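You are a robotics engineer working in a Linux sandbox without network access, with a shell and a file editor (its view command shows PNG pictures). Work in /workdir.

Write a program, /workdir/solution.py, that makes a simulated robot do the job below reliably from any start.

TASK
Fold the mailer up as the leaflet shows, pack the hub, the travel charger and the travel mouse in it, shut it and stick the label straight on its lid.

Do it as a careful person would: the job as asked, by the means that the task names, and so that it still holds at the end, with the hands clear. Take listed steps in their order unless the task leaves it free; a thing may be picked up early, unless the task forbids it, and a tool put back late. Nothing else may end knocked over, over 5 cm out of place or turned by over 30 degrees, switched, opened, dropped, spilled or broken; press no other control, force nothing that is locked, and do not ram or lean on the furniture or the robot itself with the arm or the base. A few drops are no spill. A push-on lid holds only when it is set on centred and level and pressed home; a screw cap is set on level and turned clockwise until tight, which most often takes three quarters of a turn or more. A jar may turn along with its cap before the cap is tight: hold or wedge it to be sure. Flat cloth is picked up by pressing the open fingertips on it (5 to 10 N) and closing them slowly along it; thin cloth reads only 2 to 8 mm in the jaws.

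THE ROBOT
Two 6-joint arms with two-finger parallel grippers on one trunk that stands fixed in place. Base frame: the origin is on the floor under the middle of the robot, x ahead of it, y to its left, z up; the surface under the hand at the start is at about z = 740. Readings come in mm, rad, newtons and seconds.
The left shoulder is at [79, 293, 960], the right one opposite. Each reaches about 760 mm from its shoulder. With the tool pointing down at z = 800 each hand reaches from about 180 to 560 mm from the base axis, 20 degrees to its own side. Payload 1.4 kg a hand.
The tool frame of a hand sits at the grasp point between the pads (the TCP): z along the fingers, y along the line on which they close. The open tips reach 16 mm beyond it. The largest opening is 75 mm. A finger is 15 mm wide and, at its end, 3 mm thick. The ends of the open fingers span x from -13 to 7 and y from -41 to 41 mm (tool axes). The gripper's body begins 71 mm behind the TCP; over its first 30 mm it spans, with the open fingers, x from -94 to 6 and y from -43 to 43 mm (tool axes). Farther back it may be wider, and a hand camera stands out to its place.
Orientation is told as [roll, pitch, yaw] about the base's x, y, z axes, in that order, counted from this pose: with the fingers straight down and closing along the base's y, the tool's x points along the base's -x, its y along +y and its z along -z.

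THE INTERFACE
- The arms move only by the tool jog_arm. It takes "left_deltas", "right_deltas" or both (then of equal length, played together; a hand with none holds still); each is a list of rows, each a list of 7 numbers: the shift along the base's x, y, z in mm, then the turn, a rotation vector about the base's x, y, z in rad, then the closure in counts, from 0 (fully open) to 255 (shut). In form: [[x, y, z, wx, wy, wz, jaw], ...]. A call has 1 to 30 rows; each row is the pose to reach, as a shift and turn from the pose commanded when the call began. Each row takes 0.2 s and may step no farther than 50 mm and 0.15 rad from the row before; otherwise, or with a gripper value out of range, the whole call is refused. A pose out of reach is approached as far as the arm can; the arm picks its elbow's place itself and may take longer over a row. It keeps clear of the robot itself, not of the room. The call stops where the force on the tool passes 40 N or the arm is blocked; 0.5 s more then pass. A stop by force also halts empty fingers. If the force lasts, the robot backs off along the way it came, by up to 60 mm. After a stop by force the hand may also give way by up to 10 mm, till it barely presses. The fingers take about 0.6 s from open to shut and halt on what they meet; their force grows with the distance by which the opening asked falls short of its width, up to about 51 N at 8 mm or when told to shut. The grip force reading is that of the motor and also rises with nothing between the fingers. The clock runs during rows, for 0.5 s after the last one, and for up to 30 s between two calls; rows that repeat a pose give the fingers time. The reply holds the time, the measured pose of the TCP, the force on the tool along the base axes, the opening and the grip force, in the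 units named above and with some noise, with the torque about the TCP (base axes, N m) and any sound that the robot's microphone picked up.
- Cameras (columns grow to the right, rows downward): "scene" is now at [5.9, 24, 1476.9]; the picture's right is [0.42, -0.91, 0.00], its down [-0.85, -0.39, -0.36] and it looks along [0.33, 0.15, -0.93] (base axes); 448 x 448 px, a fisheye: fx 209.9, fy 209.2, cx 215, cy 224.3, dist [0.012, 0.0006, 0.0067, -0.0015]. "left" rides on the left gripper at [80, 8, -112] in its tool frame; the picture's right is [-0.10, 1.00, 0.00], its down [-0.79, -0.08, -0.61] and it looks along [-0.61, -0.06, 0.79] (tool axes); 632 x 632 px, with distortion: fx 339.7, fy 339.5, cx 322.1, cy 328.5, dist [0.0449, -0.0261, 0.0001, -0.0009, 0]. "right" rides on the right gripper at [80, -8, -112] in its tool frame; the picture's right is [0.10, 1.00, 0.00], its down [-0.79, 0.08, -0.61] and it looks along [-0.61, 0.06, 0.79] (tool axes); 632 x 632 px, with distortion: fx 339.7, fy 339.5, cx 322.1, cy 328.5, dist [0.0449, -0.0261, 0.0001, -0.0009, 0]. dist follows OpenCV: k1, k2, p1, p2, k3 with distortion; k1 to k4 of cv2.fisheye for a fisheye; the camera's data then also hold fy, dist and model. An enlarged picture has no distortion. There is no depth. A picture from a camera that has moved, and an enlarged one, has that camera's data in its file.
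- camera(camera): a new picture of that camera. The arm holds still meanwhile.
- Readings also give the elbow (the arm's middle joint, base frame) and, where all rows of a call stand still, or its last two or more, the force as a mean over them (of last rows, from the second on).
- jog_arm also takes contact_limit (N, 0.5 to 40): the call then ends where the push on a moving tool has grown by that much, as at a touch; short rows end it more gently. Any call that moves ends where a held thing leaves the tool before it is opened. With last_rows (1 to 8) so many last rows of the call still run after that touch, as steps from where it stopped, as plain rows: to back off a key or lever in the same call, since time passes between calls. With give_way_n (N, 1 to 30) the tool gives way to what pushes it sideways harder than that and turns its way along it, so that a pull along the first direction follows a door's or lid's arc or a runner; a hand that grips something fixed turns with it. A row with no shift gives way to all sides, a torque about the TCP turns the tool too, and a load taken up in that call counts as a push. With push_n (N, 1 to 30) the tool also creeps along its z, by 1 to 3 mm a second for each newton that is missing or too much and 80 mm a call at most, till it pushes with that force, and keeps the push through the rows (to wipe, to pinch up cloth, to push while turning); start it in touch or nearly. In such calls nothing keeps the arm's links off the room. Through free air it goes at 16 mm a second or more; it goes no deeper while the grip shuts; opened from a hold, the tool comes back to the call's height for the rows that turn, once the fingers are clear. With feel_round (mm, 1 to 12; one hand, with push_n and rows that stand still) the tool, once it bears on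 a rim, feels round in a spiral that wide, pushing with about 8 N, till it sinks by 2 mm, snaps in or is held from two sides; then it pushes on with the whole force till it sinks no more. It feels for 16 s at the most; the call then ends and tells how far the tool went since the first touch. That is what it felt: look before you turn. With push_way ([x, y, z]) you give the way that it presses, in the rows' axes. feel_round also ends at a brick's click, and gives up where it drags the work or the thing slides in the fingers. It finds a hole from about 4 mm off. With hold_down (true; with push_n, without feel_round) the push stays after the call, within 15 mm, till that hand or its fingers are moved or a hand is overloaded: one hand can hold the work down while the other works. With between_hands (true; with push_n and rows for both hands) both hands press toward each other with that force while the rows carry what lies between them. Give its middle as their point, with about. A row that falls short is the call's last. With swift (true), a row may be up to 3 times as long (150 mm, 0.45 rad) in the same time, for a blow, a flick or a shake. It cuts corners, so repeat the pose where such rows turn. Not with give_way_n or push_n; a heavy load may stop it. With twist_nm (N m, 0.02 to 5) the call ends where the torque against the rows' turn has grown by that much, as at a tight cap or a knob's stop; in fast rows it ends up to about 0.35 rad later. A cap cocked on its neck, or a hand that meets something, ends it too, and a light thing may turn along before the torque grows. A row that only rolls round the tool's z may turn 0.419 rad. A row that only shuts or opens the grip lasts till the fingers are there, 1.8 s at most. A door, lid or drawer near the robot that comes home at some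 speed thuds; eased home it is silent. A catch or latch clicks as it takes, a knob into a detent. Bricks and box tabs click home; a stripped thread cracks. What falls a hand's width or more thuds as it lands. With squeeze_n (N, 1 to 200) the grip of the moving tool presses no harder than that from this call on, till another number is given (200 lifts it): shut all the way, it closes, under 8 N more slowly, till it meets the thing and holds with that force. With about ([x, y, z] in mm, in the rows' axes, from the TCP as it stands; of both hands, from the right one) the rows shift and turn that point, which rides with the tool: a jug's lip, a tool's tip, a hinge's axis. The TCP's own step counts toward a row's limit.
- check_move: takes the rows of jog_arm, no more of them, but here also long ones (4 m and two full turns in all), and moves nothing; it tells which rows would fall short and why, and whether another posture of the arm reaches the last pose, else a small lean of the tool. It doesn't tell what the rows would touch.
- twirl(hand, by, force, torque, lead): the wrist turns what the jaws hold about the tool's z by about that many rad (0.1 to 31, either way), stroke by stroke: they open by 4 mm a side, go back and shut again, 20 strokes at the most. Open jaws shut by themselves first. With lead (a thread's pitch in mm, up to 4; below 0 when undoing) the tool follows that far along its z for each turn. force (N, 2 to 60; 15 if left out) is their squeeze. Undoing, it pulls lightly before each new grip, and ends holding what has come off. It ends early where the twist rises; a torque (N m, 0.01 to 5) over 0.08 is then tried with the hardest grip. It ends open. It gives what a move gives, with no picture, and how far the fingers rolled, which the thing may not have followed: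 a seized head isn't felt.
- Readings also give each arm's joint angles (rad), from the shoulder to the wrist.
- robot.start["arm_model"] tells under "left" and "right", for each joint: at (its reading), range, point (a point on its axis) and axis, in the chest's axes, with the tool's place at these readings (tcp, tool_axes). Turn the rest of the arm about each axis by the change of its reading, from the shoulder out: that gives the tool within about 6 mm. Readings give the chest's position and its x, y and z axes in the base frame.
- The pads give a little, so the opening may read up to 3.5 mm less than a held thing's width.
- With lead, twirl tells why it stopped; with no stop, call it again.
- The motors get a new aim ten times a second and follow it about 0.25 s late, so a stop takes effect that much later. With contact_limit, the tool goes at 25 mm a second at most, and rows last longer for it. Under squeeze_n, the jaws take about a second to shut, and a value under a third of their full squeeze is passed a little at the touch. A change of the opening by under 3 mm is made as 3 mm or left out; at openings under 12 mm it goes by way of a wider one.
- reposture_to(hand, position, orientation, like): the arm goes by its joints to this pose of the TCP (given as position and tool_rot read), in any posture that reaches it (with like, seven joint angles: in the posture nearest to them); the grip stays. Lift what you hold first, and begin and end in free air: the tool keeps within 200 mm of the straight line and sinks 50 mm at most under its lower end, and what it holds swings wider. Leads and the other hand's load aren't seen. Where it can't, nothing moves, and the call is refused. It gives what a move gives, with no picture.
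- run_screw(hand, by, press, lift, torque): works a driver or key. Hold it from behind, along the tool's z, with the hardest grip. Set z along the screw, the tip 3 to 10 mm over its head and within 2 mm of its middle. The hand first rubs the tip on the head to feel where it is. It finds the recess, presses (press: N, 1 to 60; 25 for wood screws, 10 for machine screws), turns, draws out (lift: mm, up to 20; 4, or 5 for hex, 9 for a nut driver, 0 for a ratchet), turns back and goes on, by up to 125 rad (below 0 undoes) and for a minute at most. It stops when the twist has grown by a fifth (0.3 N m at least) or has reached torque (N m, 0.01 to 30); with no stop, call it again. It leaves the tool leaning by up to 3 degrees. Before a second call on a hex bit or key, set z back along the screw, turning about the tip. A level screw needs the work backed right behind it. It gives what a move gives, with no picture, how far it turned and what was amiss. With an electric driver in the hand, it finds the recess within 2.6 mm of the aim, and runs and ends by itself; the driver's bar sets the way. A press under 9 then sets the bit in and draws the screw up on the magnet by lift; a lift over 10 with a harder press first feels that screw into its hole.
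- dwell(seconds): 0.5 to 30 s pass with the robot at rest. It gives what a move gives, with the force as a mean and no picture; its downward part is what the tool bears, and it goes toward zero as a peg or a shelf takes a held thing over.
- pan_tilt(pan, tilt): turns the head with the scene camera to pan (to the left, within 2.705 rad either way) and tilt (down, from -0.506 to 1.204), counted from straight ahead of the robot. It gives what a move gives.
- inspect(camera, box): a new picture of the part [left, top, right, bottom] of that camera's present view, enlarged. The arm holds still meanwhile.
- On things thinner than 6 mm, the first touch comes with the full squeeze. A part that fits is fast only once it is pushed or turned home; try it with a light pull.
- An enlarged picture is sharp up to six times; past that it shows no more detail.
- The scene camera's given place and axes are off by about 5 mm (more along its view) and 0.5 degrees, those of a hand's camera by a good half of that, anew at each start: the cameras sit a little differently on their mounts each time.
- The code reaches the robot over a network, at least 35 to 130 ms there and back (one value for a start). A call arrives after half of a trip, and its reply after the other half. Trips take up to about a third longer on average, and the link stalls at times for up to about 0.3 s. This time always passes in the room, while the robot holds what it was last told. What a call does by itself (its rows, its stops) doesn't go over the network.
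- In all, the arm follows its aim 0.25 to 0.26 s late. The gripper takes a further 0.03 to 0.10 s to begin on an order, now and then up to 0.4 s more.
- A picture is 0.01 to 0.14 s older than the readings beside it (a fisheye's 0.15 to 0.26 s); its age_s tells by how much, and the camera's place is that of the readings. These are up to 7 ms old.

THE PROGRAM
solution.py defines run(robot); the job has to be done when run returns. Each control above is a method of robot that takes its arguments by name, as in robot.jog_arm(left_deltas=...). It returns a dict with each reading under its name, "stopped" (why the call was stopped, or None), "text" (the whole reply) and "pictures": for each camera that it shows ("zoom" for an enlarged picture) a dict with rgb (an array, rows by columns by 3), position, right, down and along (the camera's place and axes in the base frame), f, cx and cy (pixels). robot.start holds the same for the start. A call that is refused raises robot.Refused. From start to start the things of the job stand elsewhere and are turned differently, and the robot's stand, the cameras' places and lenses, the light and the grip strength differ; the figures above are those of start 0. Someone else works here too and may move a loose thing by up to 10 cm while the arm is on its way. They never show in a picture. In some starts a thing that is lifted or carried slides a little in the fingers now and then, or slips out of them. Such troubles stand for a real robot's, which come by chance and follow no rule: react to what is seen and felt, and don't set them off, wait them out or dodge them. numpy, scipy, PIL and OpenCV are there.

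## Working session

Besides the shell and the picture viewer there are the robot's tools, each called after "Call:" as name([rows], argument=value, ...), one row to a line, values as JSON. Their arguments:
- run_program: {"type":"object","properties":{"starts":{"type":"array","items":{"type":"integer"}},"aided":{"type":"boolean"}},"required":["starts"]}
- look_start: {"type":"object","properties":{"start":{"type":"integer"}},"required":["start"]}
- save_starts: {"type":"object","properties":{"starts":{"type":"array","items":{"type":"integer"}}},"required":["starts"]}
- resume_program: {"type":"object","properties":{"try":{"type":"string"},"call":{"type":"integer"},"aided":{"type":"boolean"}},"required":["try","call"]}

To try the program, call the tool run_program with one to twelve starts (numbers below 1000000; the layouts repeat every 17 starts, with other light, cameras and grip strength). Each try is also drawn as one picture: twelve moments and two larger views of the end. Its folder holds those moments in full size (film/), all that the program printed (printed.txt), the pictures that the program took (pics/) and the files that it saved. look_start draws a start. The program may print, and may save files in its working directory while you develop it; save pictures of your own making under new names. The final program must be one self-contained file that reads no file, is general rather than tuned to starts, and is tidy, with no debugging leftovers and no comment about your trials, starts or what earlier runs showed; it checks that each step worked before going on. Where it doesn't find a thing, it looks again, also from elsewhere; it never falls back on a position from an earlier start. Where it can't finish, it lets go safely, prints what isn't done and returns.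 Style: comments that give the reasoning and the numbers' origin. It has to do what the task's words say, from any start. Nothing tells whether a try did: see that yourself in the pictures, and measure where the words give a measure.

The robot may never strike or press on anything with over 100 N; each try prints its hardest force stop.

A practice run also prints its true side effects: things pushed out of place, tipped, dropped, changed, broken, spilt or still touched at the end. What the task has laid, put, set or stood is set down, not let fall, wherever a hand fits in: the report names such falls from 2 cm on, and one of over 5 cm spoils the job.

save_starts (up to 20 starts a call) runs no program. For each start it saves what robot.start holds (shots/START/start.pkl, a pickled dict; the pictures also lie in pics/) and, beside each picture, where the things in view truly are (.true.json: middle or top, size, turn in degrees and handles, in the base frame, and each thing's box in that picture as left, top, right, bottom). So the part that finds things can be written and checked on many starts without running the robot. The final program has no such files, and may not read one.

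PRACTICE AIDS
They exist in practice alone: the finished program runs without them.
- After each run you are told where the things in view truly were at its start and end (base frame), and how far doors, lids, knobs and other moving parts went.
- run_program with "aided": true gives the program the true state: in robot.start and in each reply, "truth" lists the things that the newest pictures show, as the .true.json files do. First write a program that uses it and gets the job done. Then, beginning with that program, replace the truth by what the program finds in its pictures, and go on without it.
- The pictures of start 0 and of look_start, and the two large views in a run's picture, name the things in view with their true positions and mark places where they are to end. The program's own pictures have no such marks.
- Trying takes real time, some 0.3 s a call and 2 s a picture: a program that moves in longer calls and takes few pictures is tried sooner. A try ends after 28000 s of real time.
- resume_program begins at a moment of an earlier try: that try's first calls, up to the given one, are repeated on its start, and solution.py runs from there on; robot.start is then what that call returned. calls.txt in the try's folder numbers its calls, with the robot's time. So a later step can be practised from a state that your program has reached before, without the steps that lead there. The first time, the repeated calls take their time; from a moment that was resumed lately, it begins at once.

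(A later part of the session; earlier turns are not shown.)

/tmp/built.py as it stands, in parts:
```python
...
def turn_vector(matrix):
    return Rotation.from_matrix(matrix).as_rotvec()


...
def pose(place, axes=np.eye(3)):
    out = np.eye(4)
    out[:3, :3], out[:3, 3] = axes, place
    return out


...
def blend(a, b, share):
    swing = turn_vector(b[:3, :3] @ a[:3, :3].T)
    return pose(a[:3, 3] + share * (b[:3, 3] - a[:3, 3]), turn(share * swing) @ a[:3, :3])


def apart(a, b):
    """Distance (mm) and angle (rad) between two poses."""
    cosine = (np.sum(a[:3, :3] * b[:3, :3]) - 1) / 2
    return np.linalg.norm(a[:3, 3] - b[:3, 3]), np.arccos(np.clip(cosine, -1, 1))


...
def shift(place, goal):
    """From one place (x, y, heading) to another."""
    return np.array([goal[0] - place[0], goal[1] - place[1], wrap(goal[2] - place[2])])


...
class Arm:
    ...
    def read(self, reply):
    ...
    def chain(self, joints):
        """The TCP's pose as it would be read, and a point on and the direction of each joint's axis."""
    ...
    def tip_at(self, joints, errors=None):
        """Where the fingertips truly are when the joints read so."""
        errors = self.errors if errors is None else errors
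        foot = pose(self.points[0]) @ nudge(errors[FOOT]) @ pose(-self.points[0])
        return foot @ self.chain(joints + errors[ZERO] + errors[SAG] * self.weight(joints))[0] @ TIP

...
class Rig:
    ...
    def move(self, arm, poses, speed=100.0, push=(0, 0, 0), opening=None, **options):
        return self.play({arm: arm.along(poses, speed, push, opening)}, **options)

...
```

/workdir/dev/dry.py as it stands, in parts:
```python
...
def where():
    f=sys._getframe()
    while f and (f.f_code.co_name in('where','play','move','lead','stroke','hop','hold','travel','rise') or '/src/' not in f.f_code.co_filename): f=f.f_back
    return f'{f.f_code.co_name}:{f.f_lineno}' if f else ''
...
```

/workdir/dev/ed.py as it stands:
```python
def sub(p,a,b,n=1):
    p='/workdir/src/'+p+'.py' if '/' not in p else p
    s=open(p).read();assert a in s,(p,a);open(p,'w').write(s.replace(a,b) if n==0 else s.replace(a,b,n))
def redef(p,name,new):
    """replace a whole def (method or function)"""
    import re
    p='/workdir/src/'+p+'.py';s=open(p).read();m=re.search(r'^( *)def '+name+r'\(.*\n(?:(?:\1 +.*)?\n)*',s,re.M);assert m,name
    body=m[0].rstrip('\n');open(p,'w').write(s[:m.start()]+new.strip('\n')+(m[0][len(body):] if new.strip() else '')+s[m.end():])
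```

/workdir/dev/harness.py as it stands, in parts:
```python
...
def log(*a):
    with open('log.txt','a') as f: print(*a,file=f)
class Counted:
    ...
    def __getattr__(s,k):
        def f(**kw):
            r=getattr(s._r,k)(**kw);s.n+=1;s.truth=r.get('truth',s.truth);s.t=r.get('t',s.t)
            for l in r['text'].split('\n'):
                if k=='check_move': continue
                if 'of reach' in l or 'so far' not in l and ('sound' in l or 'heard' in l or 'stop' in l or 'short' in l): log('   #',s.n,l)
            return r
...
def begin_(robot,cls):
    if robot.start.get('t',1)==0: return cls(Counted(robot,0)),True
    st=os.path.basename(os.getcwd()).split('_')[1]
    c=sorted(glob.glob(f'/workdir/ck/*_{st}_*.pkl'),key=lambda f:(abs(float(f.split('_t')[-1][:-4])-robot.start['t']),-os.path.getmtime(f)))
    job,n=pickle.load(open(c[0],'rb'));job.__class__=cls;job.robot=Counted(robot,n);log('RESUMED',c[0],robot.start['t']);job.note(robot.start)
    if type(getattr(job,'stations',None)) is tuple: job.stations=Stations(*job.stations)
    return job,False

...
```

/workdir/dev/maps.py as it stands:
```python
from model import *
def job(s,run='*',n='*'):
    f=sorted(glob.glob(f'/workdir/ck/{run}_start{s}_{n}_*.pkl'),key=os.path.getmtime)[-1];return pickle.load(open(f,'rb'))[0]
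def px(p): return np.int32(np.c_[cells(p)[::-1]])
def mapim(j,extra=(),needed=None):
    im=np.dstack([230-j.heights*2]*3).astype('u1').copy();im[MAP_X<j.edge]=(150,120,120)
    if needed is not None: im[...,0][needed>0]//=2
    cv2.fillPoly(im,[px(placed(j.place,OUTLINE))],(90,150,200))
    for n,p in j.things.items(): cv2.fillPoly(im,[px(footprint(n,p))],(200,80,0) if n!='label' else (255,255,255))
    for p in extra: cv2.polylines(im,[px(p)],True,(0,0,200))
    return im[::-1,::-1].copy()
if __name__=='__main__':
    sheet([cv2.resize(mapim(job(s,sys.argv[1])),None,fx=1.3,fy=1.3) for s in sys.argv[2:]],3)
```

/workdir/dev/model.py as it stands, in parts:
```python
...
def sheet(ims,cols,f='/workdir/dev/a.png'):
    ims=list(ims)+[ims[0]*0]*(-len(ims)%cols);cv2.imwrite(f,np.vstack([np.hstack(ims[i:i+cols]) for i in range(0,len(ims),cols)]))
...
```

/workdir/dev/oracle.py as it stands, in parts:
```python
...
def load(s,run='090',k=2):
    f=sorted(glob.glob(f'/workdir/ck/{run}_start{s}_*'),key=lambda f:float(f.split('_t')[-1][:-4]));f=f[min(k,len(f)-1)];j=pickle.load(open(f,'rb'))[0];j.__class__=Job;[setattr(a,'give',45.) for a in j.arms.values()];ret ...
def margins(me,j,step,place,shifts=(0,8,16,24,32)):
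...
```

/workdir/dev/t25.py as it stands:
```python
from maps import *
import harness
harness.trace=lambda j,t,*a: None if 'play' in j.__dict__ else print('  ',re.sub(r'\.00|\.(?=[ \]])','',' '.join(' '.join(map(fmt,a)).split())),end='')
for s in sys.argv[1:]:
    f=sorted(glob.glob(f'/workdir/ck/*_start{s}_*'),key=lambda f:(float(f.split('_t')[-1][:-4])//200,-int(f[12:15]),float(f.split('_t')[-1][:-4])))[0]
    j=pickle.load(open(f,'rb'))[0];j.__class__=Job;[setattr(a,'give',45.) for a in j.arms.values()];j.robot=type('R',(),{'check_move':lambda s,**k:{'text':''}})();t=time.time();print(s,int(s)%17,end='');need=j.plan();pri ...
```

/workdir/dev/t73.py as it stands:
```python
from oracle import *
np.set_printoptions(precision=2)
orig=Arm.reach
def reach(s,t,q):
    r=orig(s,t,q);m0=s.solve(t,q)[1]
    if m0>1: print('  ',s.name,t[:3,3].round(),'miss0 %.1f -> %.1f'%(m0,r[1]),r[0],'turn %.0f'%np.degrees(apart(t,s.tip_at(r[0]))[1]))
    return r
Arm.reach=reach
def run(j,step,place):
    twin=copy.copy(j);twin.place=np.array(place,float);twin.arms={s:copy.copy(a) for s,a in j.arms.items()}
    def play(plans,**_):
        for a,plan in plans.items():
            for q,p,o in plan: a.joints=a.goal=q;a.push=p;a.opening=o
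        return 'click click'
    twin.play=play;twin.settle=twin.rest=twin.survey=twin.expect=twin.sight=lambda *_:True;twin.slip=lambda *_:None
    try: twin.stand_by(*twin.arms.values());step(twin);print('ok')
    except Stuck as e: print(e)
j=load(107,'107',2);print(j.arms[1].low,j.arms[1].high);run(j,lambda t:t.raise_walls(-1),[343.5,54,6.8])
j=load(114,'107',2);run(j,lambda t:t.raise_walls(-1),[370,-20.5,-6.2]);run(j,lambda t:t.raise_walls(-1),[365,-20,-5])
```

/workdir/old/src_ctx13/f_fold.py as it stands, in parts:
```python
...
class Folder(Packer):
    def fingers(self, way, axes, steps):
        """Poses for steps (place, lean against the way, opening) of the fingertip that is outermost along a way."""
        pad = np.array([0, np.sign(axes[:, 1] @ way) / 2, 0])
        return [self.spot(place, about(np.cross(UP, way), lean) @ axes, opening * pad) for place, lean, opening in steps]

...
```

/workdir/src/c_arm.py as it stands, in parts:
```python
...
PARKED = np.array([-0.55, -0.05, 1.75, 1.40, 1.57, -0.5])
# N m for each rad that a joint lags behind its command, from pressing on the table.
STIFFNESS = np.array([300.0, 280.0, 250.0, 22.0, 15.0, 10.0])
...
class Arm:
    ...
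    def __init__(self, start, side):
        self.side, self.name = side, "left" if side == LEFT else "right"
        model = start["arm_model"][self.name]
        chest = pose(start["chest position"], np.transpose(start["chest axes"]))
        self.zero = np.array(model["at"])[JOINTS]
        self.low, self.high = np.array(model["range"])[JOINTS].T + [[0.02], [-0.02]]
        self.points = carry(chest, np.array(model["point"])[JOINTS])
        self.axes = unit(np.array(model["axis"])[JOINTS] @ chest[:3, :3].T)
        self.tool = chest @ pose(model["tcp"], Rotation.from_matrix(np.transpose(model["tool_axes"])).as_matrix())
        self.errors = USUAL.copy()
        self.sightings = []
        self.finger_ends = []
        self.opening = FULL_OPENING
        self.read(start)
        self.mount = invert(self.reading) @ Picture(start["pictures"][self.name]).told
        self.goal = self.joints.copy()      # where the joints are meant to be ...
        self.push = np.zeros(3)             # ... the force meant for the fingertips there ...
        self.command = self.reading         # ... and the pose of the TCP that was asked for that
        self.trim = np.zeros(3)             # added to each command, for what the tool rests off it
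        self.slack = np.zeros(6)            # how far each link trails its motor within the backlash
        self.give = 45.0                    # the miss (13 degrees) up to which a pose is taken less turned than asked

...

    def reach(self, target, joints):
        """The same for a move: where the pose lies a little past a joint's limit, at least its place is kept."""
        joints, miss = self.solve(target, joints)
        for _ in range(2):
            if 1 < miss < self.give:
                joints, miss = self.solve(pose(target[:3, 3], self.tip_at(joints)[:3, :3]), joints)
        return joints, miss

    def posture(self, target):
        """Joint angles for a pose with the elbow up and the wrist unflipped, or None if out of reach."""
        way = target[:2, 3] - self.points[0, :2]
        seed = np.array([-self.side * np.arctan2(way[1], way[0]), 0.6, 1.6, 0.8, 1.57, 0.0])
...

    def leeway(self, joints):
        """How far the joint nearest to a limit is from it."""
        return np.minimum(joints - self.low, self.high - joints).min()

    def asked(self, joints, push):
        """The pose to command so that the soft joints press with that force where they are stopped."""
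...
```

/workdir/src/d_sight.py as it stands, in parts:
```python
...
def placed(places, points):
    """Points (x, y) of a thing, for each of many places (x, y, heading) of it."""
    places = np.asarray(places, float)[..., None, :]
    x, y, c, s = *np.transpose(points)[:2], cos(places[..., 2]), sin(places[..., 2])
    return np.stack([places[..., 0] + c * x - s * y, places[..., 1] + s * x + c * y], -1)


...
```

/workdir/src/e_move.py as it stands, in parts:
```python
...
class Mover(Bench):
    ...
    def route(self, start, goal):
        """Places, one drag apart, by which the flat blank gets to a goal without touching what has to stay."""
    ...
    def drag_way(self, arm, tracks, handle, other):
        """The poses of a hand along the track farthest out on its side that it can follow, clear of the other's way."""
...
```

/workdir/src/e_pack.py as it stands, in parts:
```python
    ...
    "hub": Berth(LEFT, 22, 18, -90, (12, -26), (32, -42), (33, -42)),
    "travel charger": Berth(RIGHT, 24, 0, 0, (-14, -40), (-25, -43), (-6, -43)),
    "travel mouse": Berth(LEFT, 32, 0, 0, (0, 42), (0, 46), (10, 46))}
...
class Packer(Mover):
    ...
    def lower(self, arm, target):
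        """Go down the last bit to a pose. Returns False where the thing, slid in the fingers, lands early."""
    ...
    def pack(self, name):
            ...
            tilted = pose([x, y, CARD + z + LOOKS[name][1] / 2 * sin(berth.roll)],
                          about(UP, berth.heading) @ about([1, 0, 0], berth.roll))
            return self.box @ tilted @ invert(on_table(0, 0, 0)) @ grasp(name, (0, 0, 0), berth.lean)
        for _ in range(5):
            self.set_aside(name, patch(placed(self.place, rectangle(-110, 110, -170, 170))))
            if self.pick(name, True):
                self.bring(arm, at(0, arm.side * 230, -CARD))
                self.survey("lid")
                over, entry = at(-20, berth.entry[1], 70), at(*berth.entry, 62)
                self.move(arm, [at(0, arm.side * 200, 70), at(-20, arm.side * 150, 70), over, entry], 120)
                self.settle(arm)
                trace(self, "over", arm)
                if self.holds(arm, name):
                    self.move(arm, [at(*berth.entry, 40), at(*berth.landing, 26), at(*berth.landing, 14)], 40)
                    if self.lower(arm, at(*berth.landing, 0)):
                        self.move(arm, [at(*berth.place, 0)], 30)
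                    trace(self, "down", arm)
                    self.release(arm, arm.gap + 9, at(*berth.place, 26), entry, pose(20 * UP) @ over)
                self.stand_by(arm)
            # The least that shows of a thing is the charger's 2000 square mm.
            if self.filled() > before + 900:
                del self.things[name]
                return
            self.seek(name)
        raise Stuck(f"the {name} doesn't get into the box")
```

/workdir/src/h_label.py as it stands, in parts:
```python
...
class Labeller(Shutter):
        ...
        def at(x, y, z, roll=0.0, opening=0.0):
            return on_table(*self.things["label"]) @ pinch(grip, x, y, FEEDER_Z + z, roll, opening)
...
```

```bash
cd /workdir; awk '/--- 2/,/--- 4/' runs/107_start124/log.txt | grep -E "dragged|tight|trouble|#|---" | cut -c1-150 | head -50; grep -B2 -A1 "# .*stopped" runs/107_start129/log.txt | grep -v "left the tool" | sed -E 's/ [LR][FBoit][a-z]*=[-0-9]+//g' | grep -B2 -A1 "its limit" | cut -c1-200; grep -c tight runs/107_*/log.txt | tr '\n' ' '; grep -c "robot's body" runs/107_*/log.txt | tr '\n' ' '
```

```text
--- 2 opening the blank [190] t=208.3
[205] dragged [ 368.6   99.1 -123.6] [235.5 -10.    0. ]
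[224] dragged [ 323.2   97.1 -110. ] [235.5 -10.    0. ]
[241] dragged [294.   94.5 -97.2] [235.5 -10.    0. ]
[260] dragged [292.2  90.6 -89.7] [235.5 -10.    0. ]
[278] dragged [294.1  93.1 -83.7] [235.5 -10.    0. ]
[297] dragged [293.3  96.9 -81.1] [235.5 -10.    0. ]
[315] dragged [289.7  89.2 -72.6] [235.5 -10.    0. ]
   # 328 left hand out of reach, approached as far as the arm can: row 1 (row 1: the arm would meet the robot's body; short by 5.0 mm and 0.017 rad)
   # 329 left hand out of reach, approached as far as the arm can: row 1 (row 1: the arm would meet the robot's body; short by 14.0 mm and 0.052 rad)
[337] dragged [289.1  95.4 -70.2] [235.5 -10.    0. ]
   # 349 left hand out of reach, approached as far as the arm can: row 1 (row 1: the arm would meet the robot's body; short by 4.0 mm and 0.017 rad)
[357] dragged [290.4  98.6 -65.5] [235.5 -10.    0. ]
[376] dragged [290.9 104.2 -61.1] [235.5 -10.    0. ]
[392] dragged [278.3  83.6 -42.5] [235.5 -10.    0. ]
[407] dragged [255.8  40.8 -22.8] [235.5 -10.    0. ]
[410] trouble the blank doesn't slide to its place: box 260,43,742 h-23 B~0 F~-0 | l off [ 0.5  1.2 -0.9] F [ 0  0 -2] g75.0 | r off [ 1.1  3.5 -1.9] 
[432] dragged [236.8  -5.4  -1.6] [235.5 -10.    0. ]
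--- 3 the front and back walls [452] t=524.6
[470] dragged [302.   53.5  -8.4] [355.  50.   5.]
[486] dragged [329.2  51.1   1.2] [355.  50.   5.]
[499] dragged [354.5  49.5   4.8] [355.  50.   5.]
--- 4 the first side wall [535] t=678.7
[136] dragged [ 422.9 -120.    98.1] [336.5 -10.    0. ]
[151] dragged [387.2 -97.2  69.8] [336.5 -10.    0. ]
   # 159 stopped in row 11 (left hand): the force on the tool passed its limit at 41 N (the readings are from after the stop); the commanded pose is now the measured one
   # 162 stopped in row 3 (left hand): the force on the tool passed its limit at 42 N (the readings are from after the stop); the commanded pose is now the measured one
[168] dragged [352.4 -70.3  42.4] [336.5 -10.    0. ]
runs/107_start107/log.txt:2 runs/107_start108/log.txt:0 runs/107_start110/log.txt:0 runs/107_start114/log.txt:10 runs/107_start120/log.txt:0 runs/107_start121/log.txt:0 runs/107_start122/log.txt:0 runs/107_start124/log.txt:0 runs/107_start126/log.txt:0 runs/107_start129/log.txt:0 runs/107_start131/log.txt:7 runs/107_start133/log.txt:0 runs/107_start107/log.txt:0 runs/107_start108/log.txt:0 runs/107_start110/log.txt:2 runs/107_start114/log.txt:0 runs/107_start120/log.txt:1 runs/107_start121/log.txt:0 runs/107_start122/log.txt:0 runs/107_start124/log.txt:3 runs/107_start126/log.txt:0 runs/107_start129/log.txt:0 runs/107_start131/log.txt:0 runs/107_start133/log.txt:0 
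```

```bash
cd /workdir; awk '/--- 2/,/--- 3/' runs/107_start107/log.txt | grep -E "dragged" | cut -c1-50; grep -n "MAP_X\b.*=\|def cells" -A3 src/d_sight.py | head -16; cd dev; cat > t76.py <<'E'
from maps import *
import harness
harness.trace=lambda *a:None
def show(s,run,obs):
    j=pickle.load(open(sorted(glob.glob(f'/workdir/ck/{run}_start{s}_*'),key=lambda f:float(f.split('_t')[-1][:-4]))[1],'rb'))[0];j.__class__=Job
    j.robot=type('R',(),{'check_move':lambda s,**k:{'text':''}})()
    R=j.route(j.place,j.stations.opening);print(np.array(R).tolist() and np.round(R).astype(int).tolist());ims=[]
    obs=[np.array(list(map(float,m.split()))) for m in re.findall(r'dragged \[(.*?)\]',open(f'/workdir/runs/{run}_start{s}/log.txt').read())][:obs]
    for goal,o in zip(R,obs):
        H=FLAT_BLANK
        tracks = placed(np.linspace(j.place, j.place + shift(j.place, goal), 6), H.points)
        tracks += (tracks - tracks.mean(0)) * (0.17 + 2 / (np.linalg.norm(tracks[5] - tracks[0], axis=1)[:, None] + 1))
        way=[];im=mapim(j,[placed(goal,OUTLINE)])
        for arm in j.arms.values():
            way=j.drag_way(arm,tracks.swapaxes(0,1),H,way);P=np.array([w[:2,3] for w in way]);print(arm.name,P[0],P[5],end=' ')
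            q=np.array(im.shape[1::-1])-1-px(P);cv2.polylines(im,[np.int32(q)],False,(0,160,0),2)
        print();ims.append(cv2.resize(im,None,fx=1.3,fy=1.3));j.place=o
    return ims
sheet(show(124,'107',3)+show(129,'107',3),3)
E
python t76.py
```

```text
[184] dragged [ 363.9   97.9 -124.5] [229.5 -10.  
[203] dragged [ 323.8   97.3 -106.4] [229.5 -10.  
[219] dragged [303.9  99.1 -87.7] [229.5 -10.    0
[238] dragged [286.4  93.1 -68.8] [229.5 -10.    0
[256] dragged [289.4  89.5 -59.1] [229.5 -10.    0
[272] dragged [257.7  45.6 -30. ] [229.5 -10.    0
[287] dragged [231.1  -4.1  -2.6] [229.5 -10.    0
34:def cells(points):
35-    """The indices of the table's map for points."""
36-    at = ((np.asarray(points)[..., :2] - [MAP_X[0], MAP_Y[0]]) / CELL).round().astype(int)
37-    return tuple(np.moveaxis(at.clip(0, [len(MAP_X) - 1, len(MAP_Y) - 1]), -1, 0))
[[372, 98, -123], [349, 105, -93], [326, 100, -62], [308, 83, -31], [302, 60, 0], [236, -10, 0]]
left [429.8 216.5] [306.9 237.3] right [ 396.  -156.4] [ 273.1 -135.6] 
left [389.3 191.7] [306.  191.2] right [ 268.2 -133.9] [ 403.9 -142. ] 
left [396.3 159.5] [313.5 195.6] right [ 272.6 -155.5] [507.5 -82.4] 
[[424, -119, 93], [387, -93, 62], [356, -55, 31], [336, -10, 0]]
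left [358.4  96.7] [474.5 130.2] right [ 484.  -227.2] [ 381.1 -204.2] 
left [322.9 110.4] [464.1 151.7] right [ 483.1 -199.2] [ 374.2 -185. ] 
left [408.6 153.5] [548.1 114.6] right [ 483.8 -219.8] [ 334.7 -200.8] 
```

View /workdir/dev/a.png

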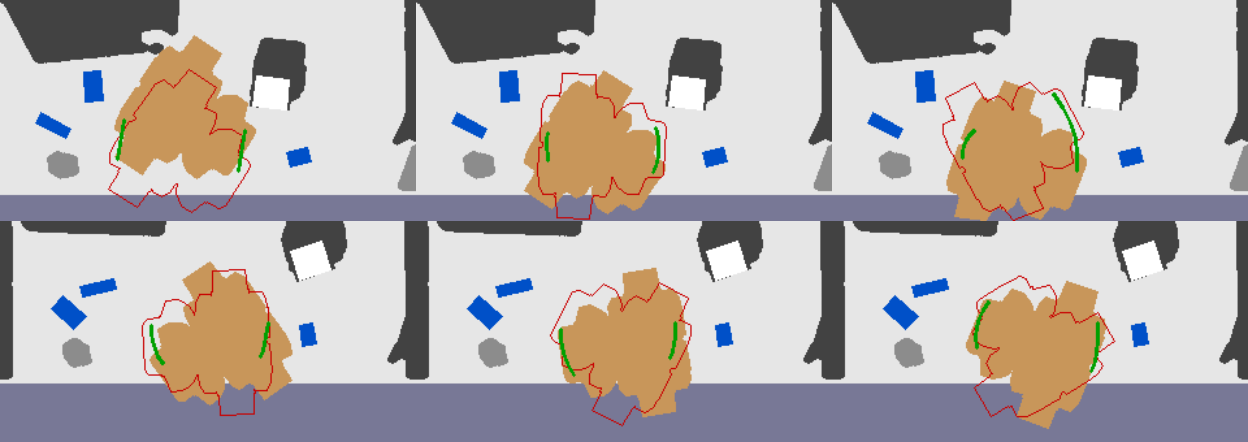

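```bash
cd /workdir/dev; cat > p1.py <<'E'
from ed import *
redef('c_arm','solve','''
    def solve(self, target, joints, forward=None, limited=True, lever=200.0):
        """Joint angles near the given ones for a pose, and by how much (mm) they miss it."""
        forward = forward or self.tip_at
        for _ in range(40):
            now = forward(joints)
            # A turn is weighed by a lever: as a rule the way from the wrist to the fingers.
            miss = np.r_[target[:3, 3] - now[:3, 3], lever * turn_vector(target[:3, :3] @ now[:3, :3].T)]
            if miss @ miss < 0.002:
                break
            tool, points, ways = self.chain(joints)
            slopes = np.c_[np.cross(ways, tool[:3, 3] - points), lever * ways]
            for _ in range(3):          # a joint that would pass its limit is left out
                step = np.linalg.solve(slopes @ slopes.T + 25 * np.eye(6), slopes @ miss)
                held = limited & np.where(step < 0, joints <= self.low, joints >= self.high) & (step != 0)
                if not held.any():
                    break
                slopes[held] = 0
            if abs(step).max() < 2e-5:
                break
            joints = joints + step * min(1, 0.4 / abs(step).max())
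            if limited:
                joints = np.clip(joints, self.low, self.high)
        return joints, np.linalg.norm(miss)
''')
redef('c_arm','reach','''
    def reach(self, target, joints):
        """The same for a move: where the pose lies a little past a joint's limit, at least its place is kept."""
        joints, miss = self.solve(target, joints)
        if miss > 1 and self.give:
            near = self.solve(target, joints, lever=15.0)[0]
            far, wide = apart(target, self.tip_at(near))
            if wide < self.give:
                return near, far
        return joints, miss
''')
sub('c_arm','self.give = 45.0                    # the miss (13 degrees) up to which a pose is taken less turned than asked',
 'self.give = 0.35                    # the rad by which a pose at a limit may be turned otherwise than asked')
sub('c_arm','''+ [[0.02], [-0.02]]
''','''+ [[0.02], [-0.02]]
        self.low[2] = STRETCHED
''')
sub('c_arm','''# N m for each rad that''','''STRETCHED = 0.4                     # the elbow's least angle; at 0.24 the arm is straight, and only 2 mm longer
# N m for each rad that''')
redef('c_arm','leeway','''
    def leeway(self, joints):
        """How far the joint nearest to a limit is from it. The last of the elbow's stretch gives little reach."""
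        return np.minimum((joints - self.low) * [1, 1, 0.2, 1, 1, 1], self.high - joints).min()
''')
sub('e_pack','Berth(RIGHT, 24, 0, 0, (-14, -40), (-25, -43), (-6, -43))','Berth(RIGHT, 24, 0, 0, (-14, -40), (-26, -43), (-6, -43))')
sub('e_pack','''                    if self.lower(arm, at(*berth.landing, 0)):
                        self.move(arm, [at(*berth.place, 0)], 30)
''','''                    self.lower(arm, blend(at(*berth.landing, 0), home, 0.5))
                    self.move(arm, [pose((arm.aim - home)[:3, 3] * UP) @ home], 30)
''')
sub('e_pack','over, entry = at(-20, berth.entry[1], 70), at(*berth.entry, 62)','over, entry, home = at(-20, berth.entry[1], 70), at(*berth.entry, 62), at(*berth.place, 0)')
E
python p1.py; sed -i "s/setattr(a,'give',45.)/(setattr(a,'give',.35),a.low.__setitem__(2,STRETCHED))/" t25.py oracle.py
python - <<'E'
s=open('harness.py').read()
s=s.replace("    if type(getattr(job,'stations',None)) is tuple","    for a in job.arms.values(): a.give=.35;a.low[2]=STRETCHED\n    if type(getattr(job,'stations',None)) is tuple")
open('harness.py','w').write(s)
E
python t73.py; cat ../src/h_label.py
```

```text
[-2.56 -1.52  0.4  -1.52  0.05 -2.04] [3.   2.04 3.03 1.52 3.09 2.04]
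   right [595. -34. 789.] miss0 1.0 -> 0.0 [0.22 1.46 0.4  0.79 0.82 0.49] turn 0
   right [597. -26. 762.] miss0 2.9 -> 0.0 [0.24 1.51 0.4  0.71 0.83 0.52] turn 1
   right [595.  -5. 762.] miss0 3.5 -> 0.0 [0.27 1.51 0.4  0.67 0.85 0.56] turn 1
   right [592.  16. 762.] miss0 4.7 -> 0.0 [0.31 1.52 0.4  0.63 0.87 0.61] turn 2
   right [581.  15. 802.] miss0 2.4 -> 0.0 [0.31 1.44 0.4  0.76 0.84 0.6 ] turn 1
   right [575.  14. 821.] miss0 4.3 -> 0.0 [0.3  1.4  0.4  0.81 0.82 0.59] turn 2
   right [564.  12. 839.] miss0 2.7 -> 0.0 [0.3  1.37 0.4  0.89 0.8  0.58] turn 1
   right [552.  11. 856.] miss0 1.5 -> 0.0 [0.31 1.33 0.4  0.97 0.78 0.56] turn 1
   right [500. -66. 907.] miss0 1.1 -> 0.0 [ 0.2   1.21  0.4   1.43  0.69 -0.04] turn 0
ok
   left [469.  11. 790.] miss0 23.0 -> 0.0 [ 0.39  1.4   0.4   1.4   0.76 -0.85] turn 2
   left [469.  11. 763.] miss0 4.2 -> 0.0 [ 0.39  1.45  0.4   1.35  0.76 -0.85] turn 1
   left [469.  11. 756.] miss0 1.3 -> 0.0 [ 0.4   1.46  0.4   1.34  0.76 -0.86] turn 0
   left [469.  11. 749.] miss0 2.6 -> 0.0 [ 0.4   1.48  0.4   1.33  0.76 -0.86] turn 1
   left [469.  11. 743.] miss0 3.9 -> 0.0 [ 0.4   1.49  0.4   1.32  0.76 -0.86] turn 1
   left [469.  11. 743.] miss0 3.9 -> 0.0 [ 0.4   1.49  0.4   1.32  0.76 -0.86] turn 1
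   left [469.  11. 743.] miss0 3.9 -> 0.0 [ 0.4   1.49  0.4   1.32  0.76 -0.86] turn 1
   left [469.  11. 743.] miss0 3.9 -> 0.0 [ 0.4   1.49  0.4   1.32  0.76 -0.86] turn 1
   left [469.  11. 743.] miss0 3.9 -> 0.0 [ 0.4   1.49  0.4   1.32  0.76 -0.86] turn 1
   left [469.  11. 743.] miss0 3.9 -> 0.0 [ 0.4   1.49  0.4   1.32  0.76 -0.86] turn 1
   left [469.  11. 743.] miss0 3.9 -> 0.0 [ 0.4   1.49  0.4   1.32  0.76 -0.86] turn 1
   left [469.  11. 743.] miss0 3.9 -> 0.0 [ 0.4   1.49  0.4   1.32  0.76 -0.86] turn 1
   left [469.  11. 743.] miss0 3.9 -> 0.0 [ 0.4   1.49  0.4   1.32  0.76 -0.86] turn 1
ok
ok


# ---------------------------------------------------------------- the label
# Its frame lies under its middle, with x from its free lip toward the feeder's back.

LABEL_X = 45.5                      # half of its length along x
LIP = -15.0                         # from here forward it stands out from the feeder, and here it bends
FLAP = LABEL_X - LIP                # the part beyond that line
CORNER = 41.0                       # from its middle to the fingers, which then lie just within its side
FEEDER_Z = 75.0                     # its height on the feeder
LABEL_Y = -21.0                     # the leaflet draws it this far right of the lid's middle
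# A way to hold the lip: the corner (the fingers' slanting edges point away from the label), the turn of
# the hand within the plane of its pads, the lean of that plane from upright, and how far the
# fingertips are from the line on which the label bends.
Grip = namedtuple("Grip", "corner skew lean short")
LEANS = (55, 50, 45, 40)            # a flatter hand bends the lip less, but takes more room before the robot
SKEWS = range(-30, 46, 15)
LABEL_GRIPS = sorted((Grip(corner, skew, lean, 15.0) for corner in SIDES for skew in SKEWS for lean in LEANS),
                     key=lambda grip: 10 * (grip.corner != LEFT) + abs(grip.skew) - 4 * grip.lean)
LABEL_STATIONS = np.mgrid[355:416:20, -50:71:40, 0:46:15].reshape(3, -1).T.astype(float)


def pinch(grip, x, y, z, roll=0.0, opening=0.0):
    """The pose, in the label's frame, of a hand whose lower fingertip is at a place; y counts toward its corner."""
    axes = about([1, 0, 0], grip.corner * roll) @ about([0, -1, 0], grip.lean) @ hand(90 * grip.corner, grip.skew, 90)
    return pose(np.array([x, grip.corner * y, z]) + opening / 2 * np.array([cos(grip.lean), 0, sin(grip.lean)]), axes)


def outline_in(picture, brown, plane, places, rim, out):
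    """Of places (x, y, turn) in a plane, the one at which a rim best has paper within it and card outside.

    Returns it with a score that is 1 where that is so all along the rim."""
    def card(step):
        points = placed(places, rim + step * out)
        return np.nan_to_num(picture.sample(brown, carry(plane, np.dstack([points, 0 * points[..., 0]])))).mean(1)
    scores = (card(1) + card(3) - card(-1) - card(-3)) / 4
    return places[scores.argmax()], scores.max()


class Labeller(Shutter):
    """Step 8 of the leaflet."""

    def peel(self, grip):
        """Lift the lip's corner with the lower finger, pinch it, and peel the label off from that corner."""
        arm = self.arms[RIGHT]

        def at(x, y, z, roll=0.0, opening=0.0):
            return on_table(*self.things["label"]) @ pinch(grip, x, y, FEEDER_Z + z, roll, opening)
        self.travel({arm: (at(-70, CORNER, 50, 0, 26), FULL_OPENING)})
        self.move(arm, [at(-65, CORNER, 25, 0, 26)] * 2)
        self.expect(self.sight(arm, "label"), "the label isn't where it was")
        self.move(arm, [at(-65, CORNER, 25, 0, 26), at(-62, CORNER, -9, 0, 26)], 100, opening=26)
        self.settle(arm)
        self.move(arm, [at(-38, CORNER, -9, 0, 26), at(-33, CORNER, 2, 0, 20), at(-28, CORNER, 8, 0, 6)], 40,
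                  opening=[26, 20, 6])
        x, z = LIP - grip.short * sin(grip.lean), grip.short * cos(grip.lean)
        # Jaws that shut hard at once jerk the paper taut; jaws that stay loose let the peeling turn it.
        self.move(arm, [at(x, CORNER, z)] * 2, opening=0, squeeze_n=7)
        self.move(arm, [arm.aim] * 5, squeeze_n=30)
        trace(self, "pinched", arm)
        # The corner rises on an arc toward the opposite one, so that the glue lets go bit by bit.
        self.move(arm, [at(x + ahead, y, z + up, roll) for up, ahead, y, roll in [
            (8, 2, 41, 5), (18, 5, 38, 10), (30, 8, 32, 14), (42, 10, 24, 17), (56, 12, 15, 17), (75, 12, 5, 12),
            (100, 10, 0, 0)]], 40)
        trace(self, "peeled", arm)

    def over_lid(self, grip, slope, height=0.0):
        """The pose of the hand for which a label that slopes so has its far edge a height over its place on the lid."""
        x, z = -FLAP * cos(slope) - grip.short * sin(grip.lean), FLAP * sin(slope) + grip.short * cos(grip.lean)
        return self.box @ pose([LABEL_X, LABEL_Y, LID_Z + height]) @ pinch(grip, x, CORNER, z)

    def slip(self, grip, slope):
        """How far the label that hangs 20 mm over the lid has slid out of the jaws, and turned in them; None if unseen.

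        The other hand's camera faces it squarely, so that its sagging doesn't show as either."""
        picture, brown = self.view_box(self.arms[LEFT])
        plane = self.box @ pose([LABEL_X, LABEL_Y, LID_Z + 20], about([0, 1, 0], slope))
        places, edge = np.mgrid[-24:24:0.5, :1, -20:20:0.5].reshape(3, -1).T, np.outer(np.arange(-36, 37, 3), [0, 1])
        (out, _, turned), score = outline_in(picture, brown, plane, places, edge, np.array([1, 0]))
        trace(self, "slip", picture, out, turned, score)
        return (out - grip.corner * CORNER * sin(turned), turned) if score > 0.5 else None

    def lay(self, grip):
        """Lay the label down. It sticks where it first touches, so it is set straight while it still hangs free."""
        arm, slope = self.arms[RIGHT], 102 - grip.lean      # it sags by 12 degrees from the plane of the pads
        self.travel({arm: (self.over_lid(grip, slope, 70), 0)})
        self.stroke(self.arms[LEFT], [((75, 30, 135), mirrored(LEFT, 130, 25, 115))], 150)
        for _ in range(4):
            self.move(arm, [self.over_lid(grip, slope, 20)], 60)
            self.settle(arm)
            slip = self.slip(grip, slope)
            # Paper reads 0.2 to 0.4 mm in the jaws.
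            self.expect(slip or arm.gap > 0.1, "the label hasn't come off its feeder")
            out, turned = slip or (0, 0)
            grip = grip._replace(short=grip.short + out, skew=grip.skew - turned)
            if abs(out) < 3 and abs(turned) < 2:
                break
        if grip.corner == LEFT:         # held by that corner, it turns by 2 degrees as it comes down
            grip = grip._replace(skew=grip.skew - 2)
        # On an arc round the far edge's place each corner comes down at that place, however much it sags.
        self.move(arm, [self.over_lid(grip, slope + 20, 15)], 60)
        self.move(arm, [self.over_lid(grip, lower) for lower in np.linspace(slope + 20, 7, 7)], 30)
        trace(self, "laid", arm)

    def label_on_lid(self):
        """The label's place in the mailer's frame, or None if it isn't seen on the lid."""
        picture = self.look(carry(self.box, grid([-90, 90], [-130, 130], LID_Z)).reshape(-1, 3))
        brown, lid = brownness(picture, self.ground), self.box @ pose(LID_Z * UP)
        out = np.repeat([(1, 0), (-1, 0), (0, 1), (0, -1)], 9, 0)
        rim = (out + out[:, ::-1] * np.tile(np.linspace(-0.8, 0.8, 9), 4)[:, None]) * np.divide(LOOKS["label"][:2], 2)
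        place, around = np.array([0, LABEL_Y, 0]), np.mgrid[-10:11, -10:11, -10:11].reshape(3, -1).T
        for step in (2.5, 0.3):
            place, score = outline_in(picture, brown, lid, place + step * around, rim, out)
        trace(self, "label", picture, place, score)
        return place if score > 0.45 else None

    def pin(self):
        """Hold the label down with the other hand while the fingers are drawn out from under its corner."""
        arm, pinner = self.arms[RIGHT], self.arms[LEFT]
        self.stroke(pinner, [((25, LABEL_Y, LID_Z + above), PRESSING) for above in (32, 10)], 150)
        self.settle(pinner)
        self.stroke(pinner, [((25, LABEL_Y, LID_Z), PRESSING)], 30, -3 * UP)
        self.move(arm, [arm.aim] * 3 + [arm.aim @ pose([0, 0, -30])], 40, opening=9, squeeze_n=200)
        trace(self, "out", arm, pinner)
        self.move(arm, [pose(self.in_room([25, -140, 20])) @ arm.aim, self.beside(arm)], 150)
        self.unhold(pinner)

    def press_on(self):
        """Dab the label on all over, from its middle out; a wiping finger would drag it."""
        for x, ys in ((0, (0, -20, -41, 20, 41)), (30, range(41, -42, -20)), (-28, range(-41, 42, 20))):
            for y in ys:
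                # The lip is still bent up from the jaws, so the finger comes down on it from higher.
                self.dab(x, LABEL_Y + y, 6, 22 if x < 0 else 10)
        self.let_go(self.arms[LEFT], 0, (0, 50, 30))
        trace(self, "stuck")

    def label_grip(self):
        """The plainest grip in which the label can be peeled and laid, and where the box has to stand for it."""
        for grip in LABEL_GRIPS:
            with suppress(Stuck):
                if self.rehearse(lambda job: job.peel(grip), self.place)[0] < 60:
                    cost, place, _ = self.station(lambda job: (job.lay(grip), job.pin(), job.press_on()), BOX_SHAPE,
                                                  self.place, np.r_[[self.place], LABEL_STATIONS])
                    if cost < 300:
                        return grip, place
        raise Stuck("the label is out of reach")

    def turn_box(self):
        """Drag the shut box by its lid till the label can be laid on it. Returns the grip for that."""
        for _ in range(5):
            grip, place = self.label_grip()
            trace(self, "note", grip, place)
            if np.all(abs(shift(self.place, place)) < [10, 12, 4]):
                return grip
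            self.drag(place, SHUT_BOX)
            self.survey()
        raise Stuck("the box doesn't slide to where the label can be laid on it")

    def stick_label(self):
        """Fetch the label, unless it is on the lid already, and press it on."""
        self.park(*self.arms.values())
        self.survey()
        grip = None
        if self.label_on_lid() is None:
            self.seek("label")
            grip = self.turn_box()
        self.stand_by(self.arms[LEFT])
        if grip:
            self.peel(grip)
            self.lay(grip)
            self.pin()
        self.press_on()
        self.park(*self.arms.values())
        self.survey()
        place = self.label_on_lid()
        self.expect(place is not None and abs(place[2]) < 5, "the label isn't straight on the lid")
```

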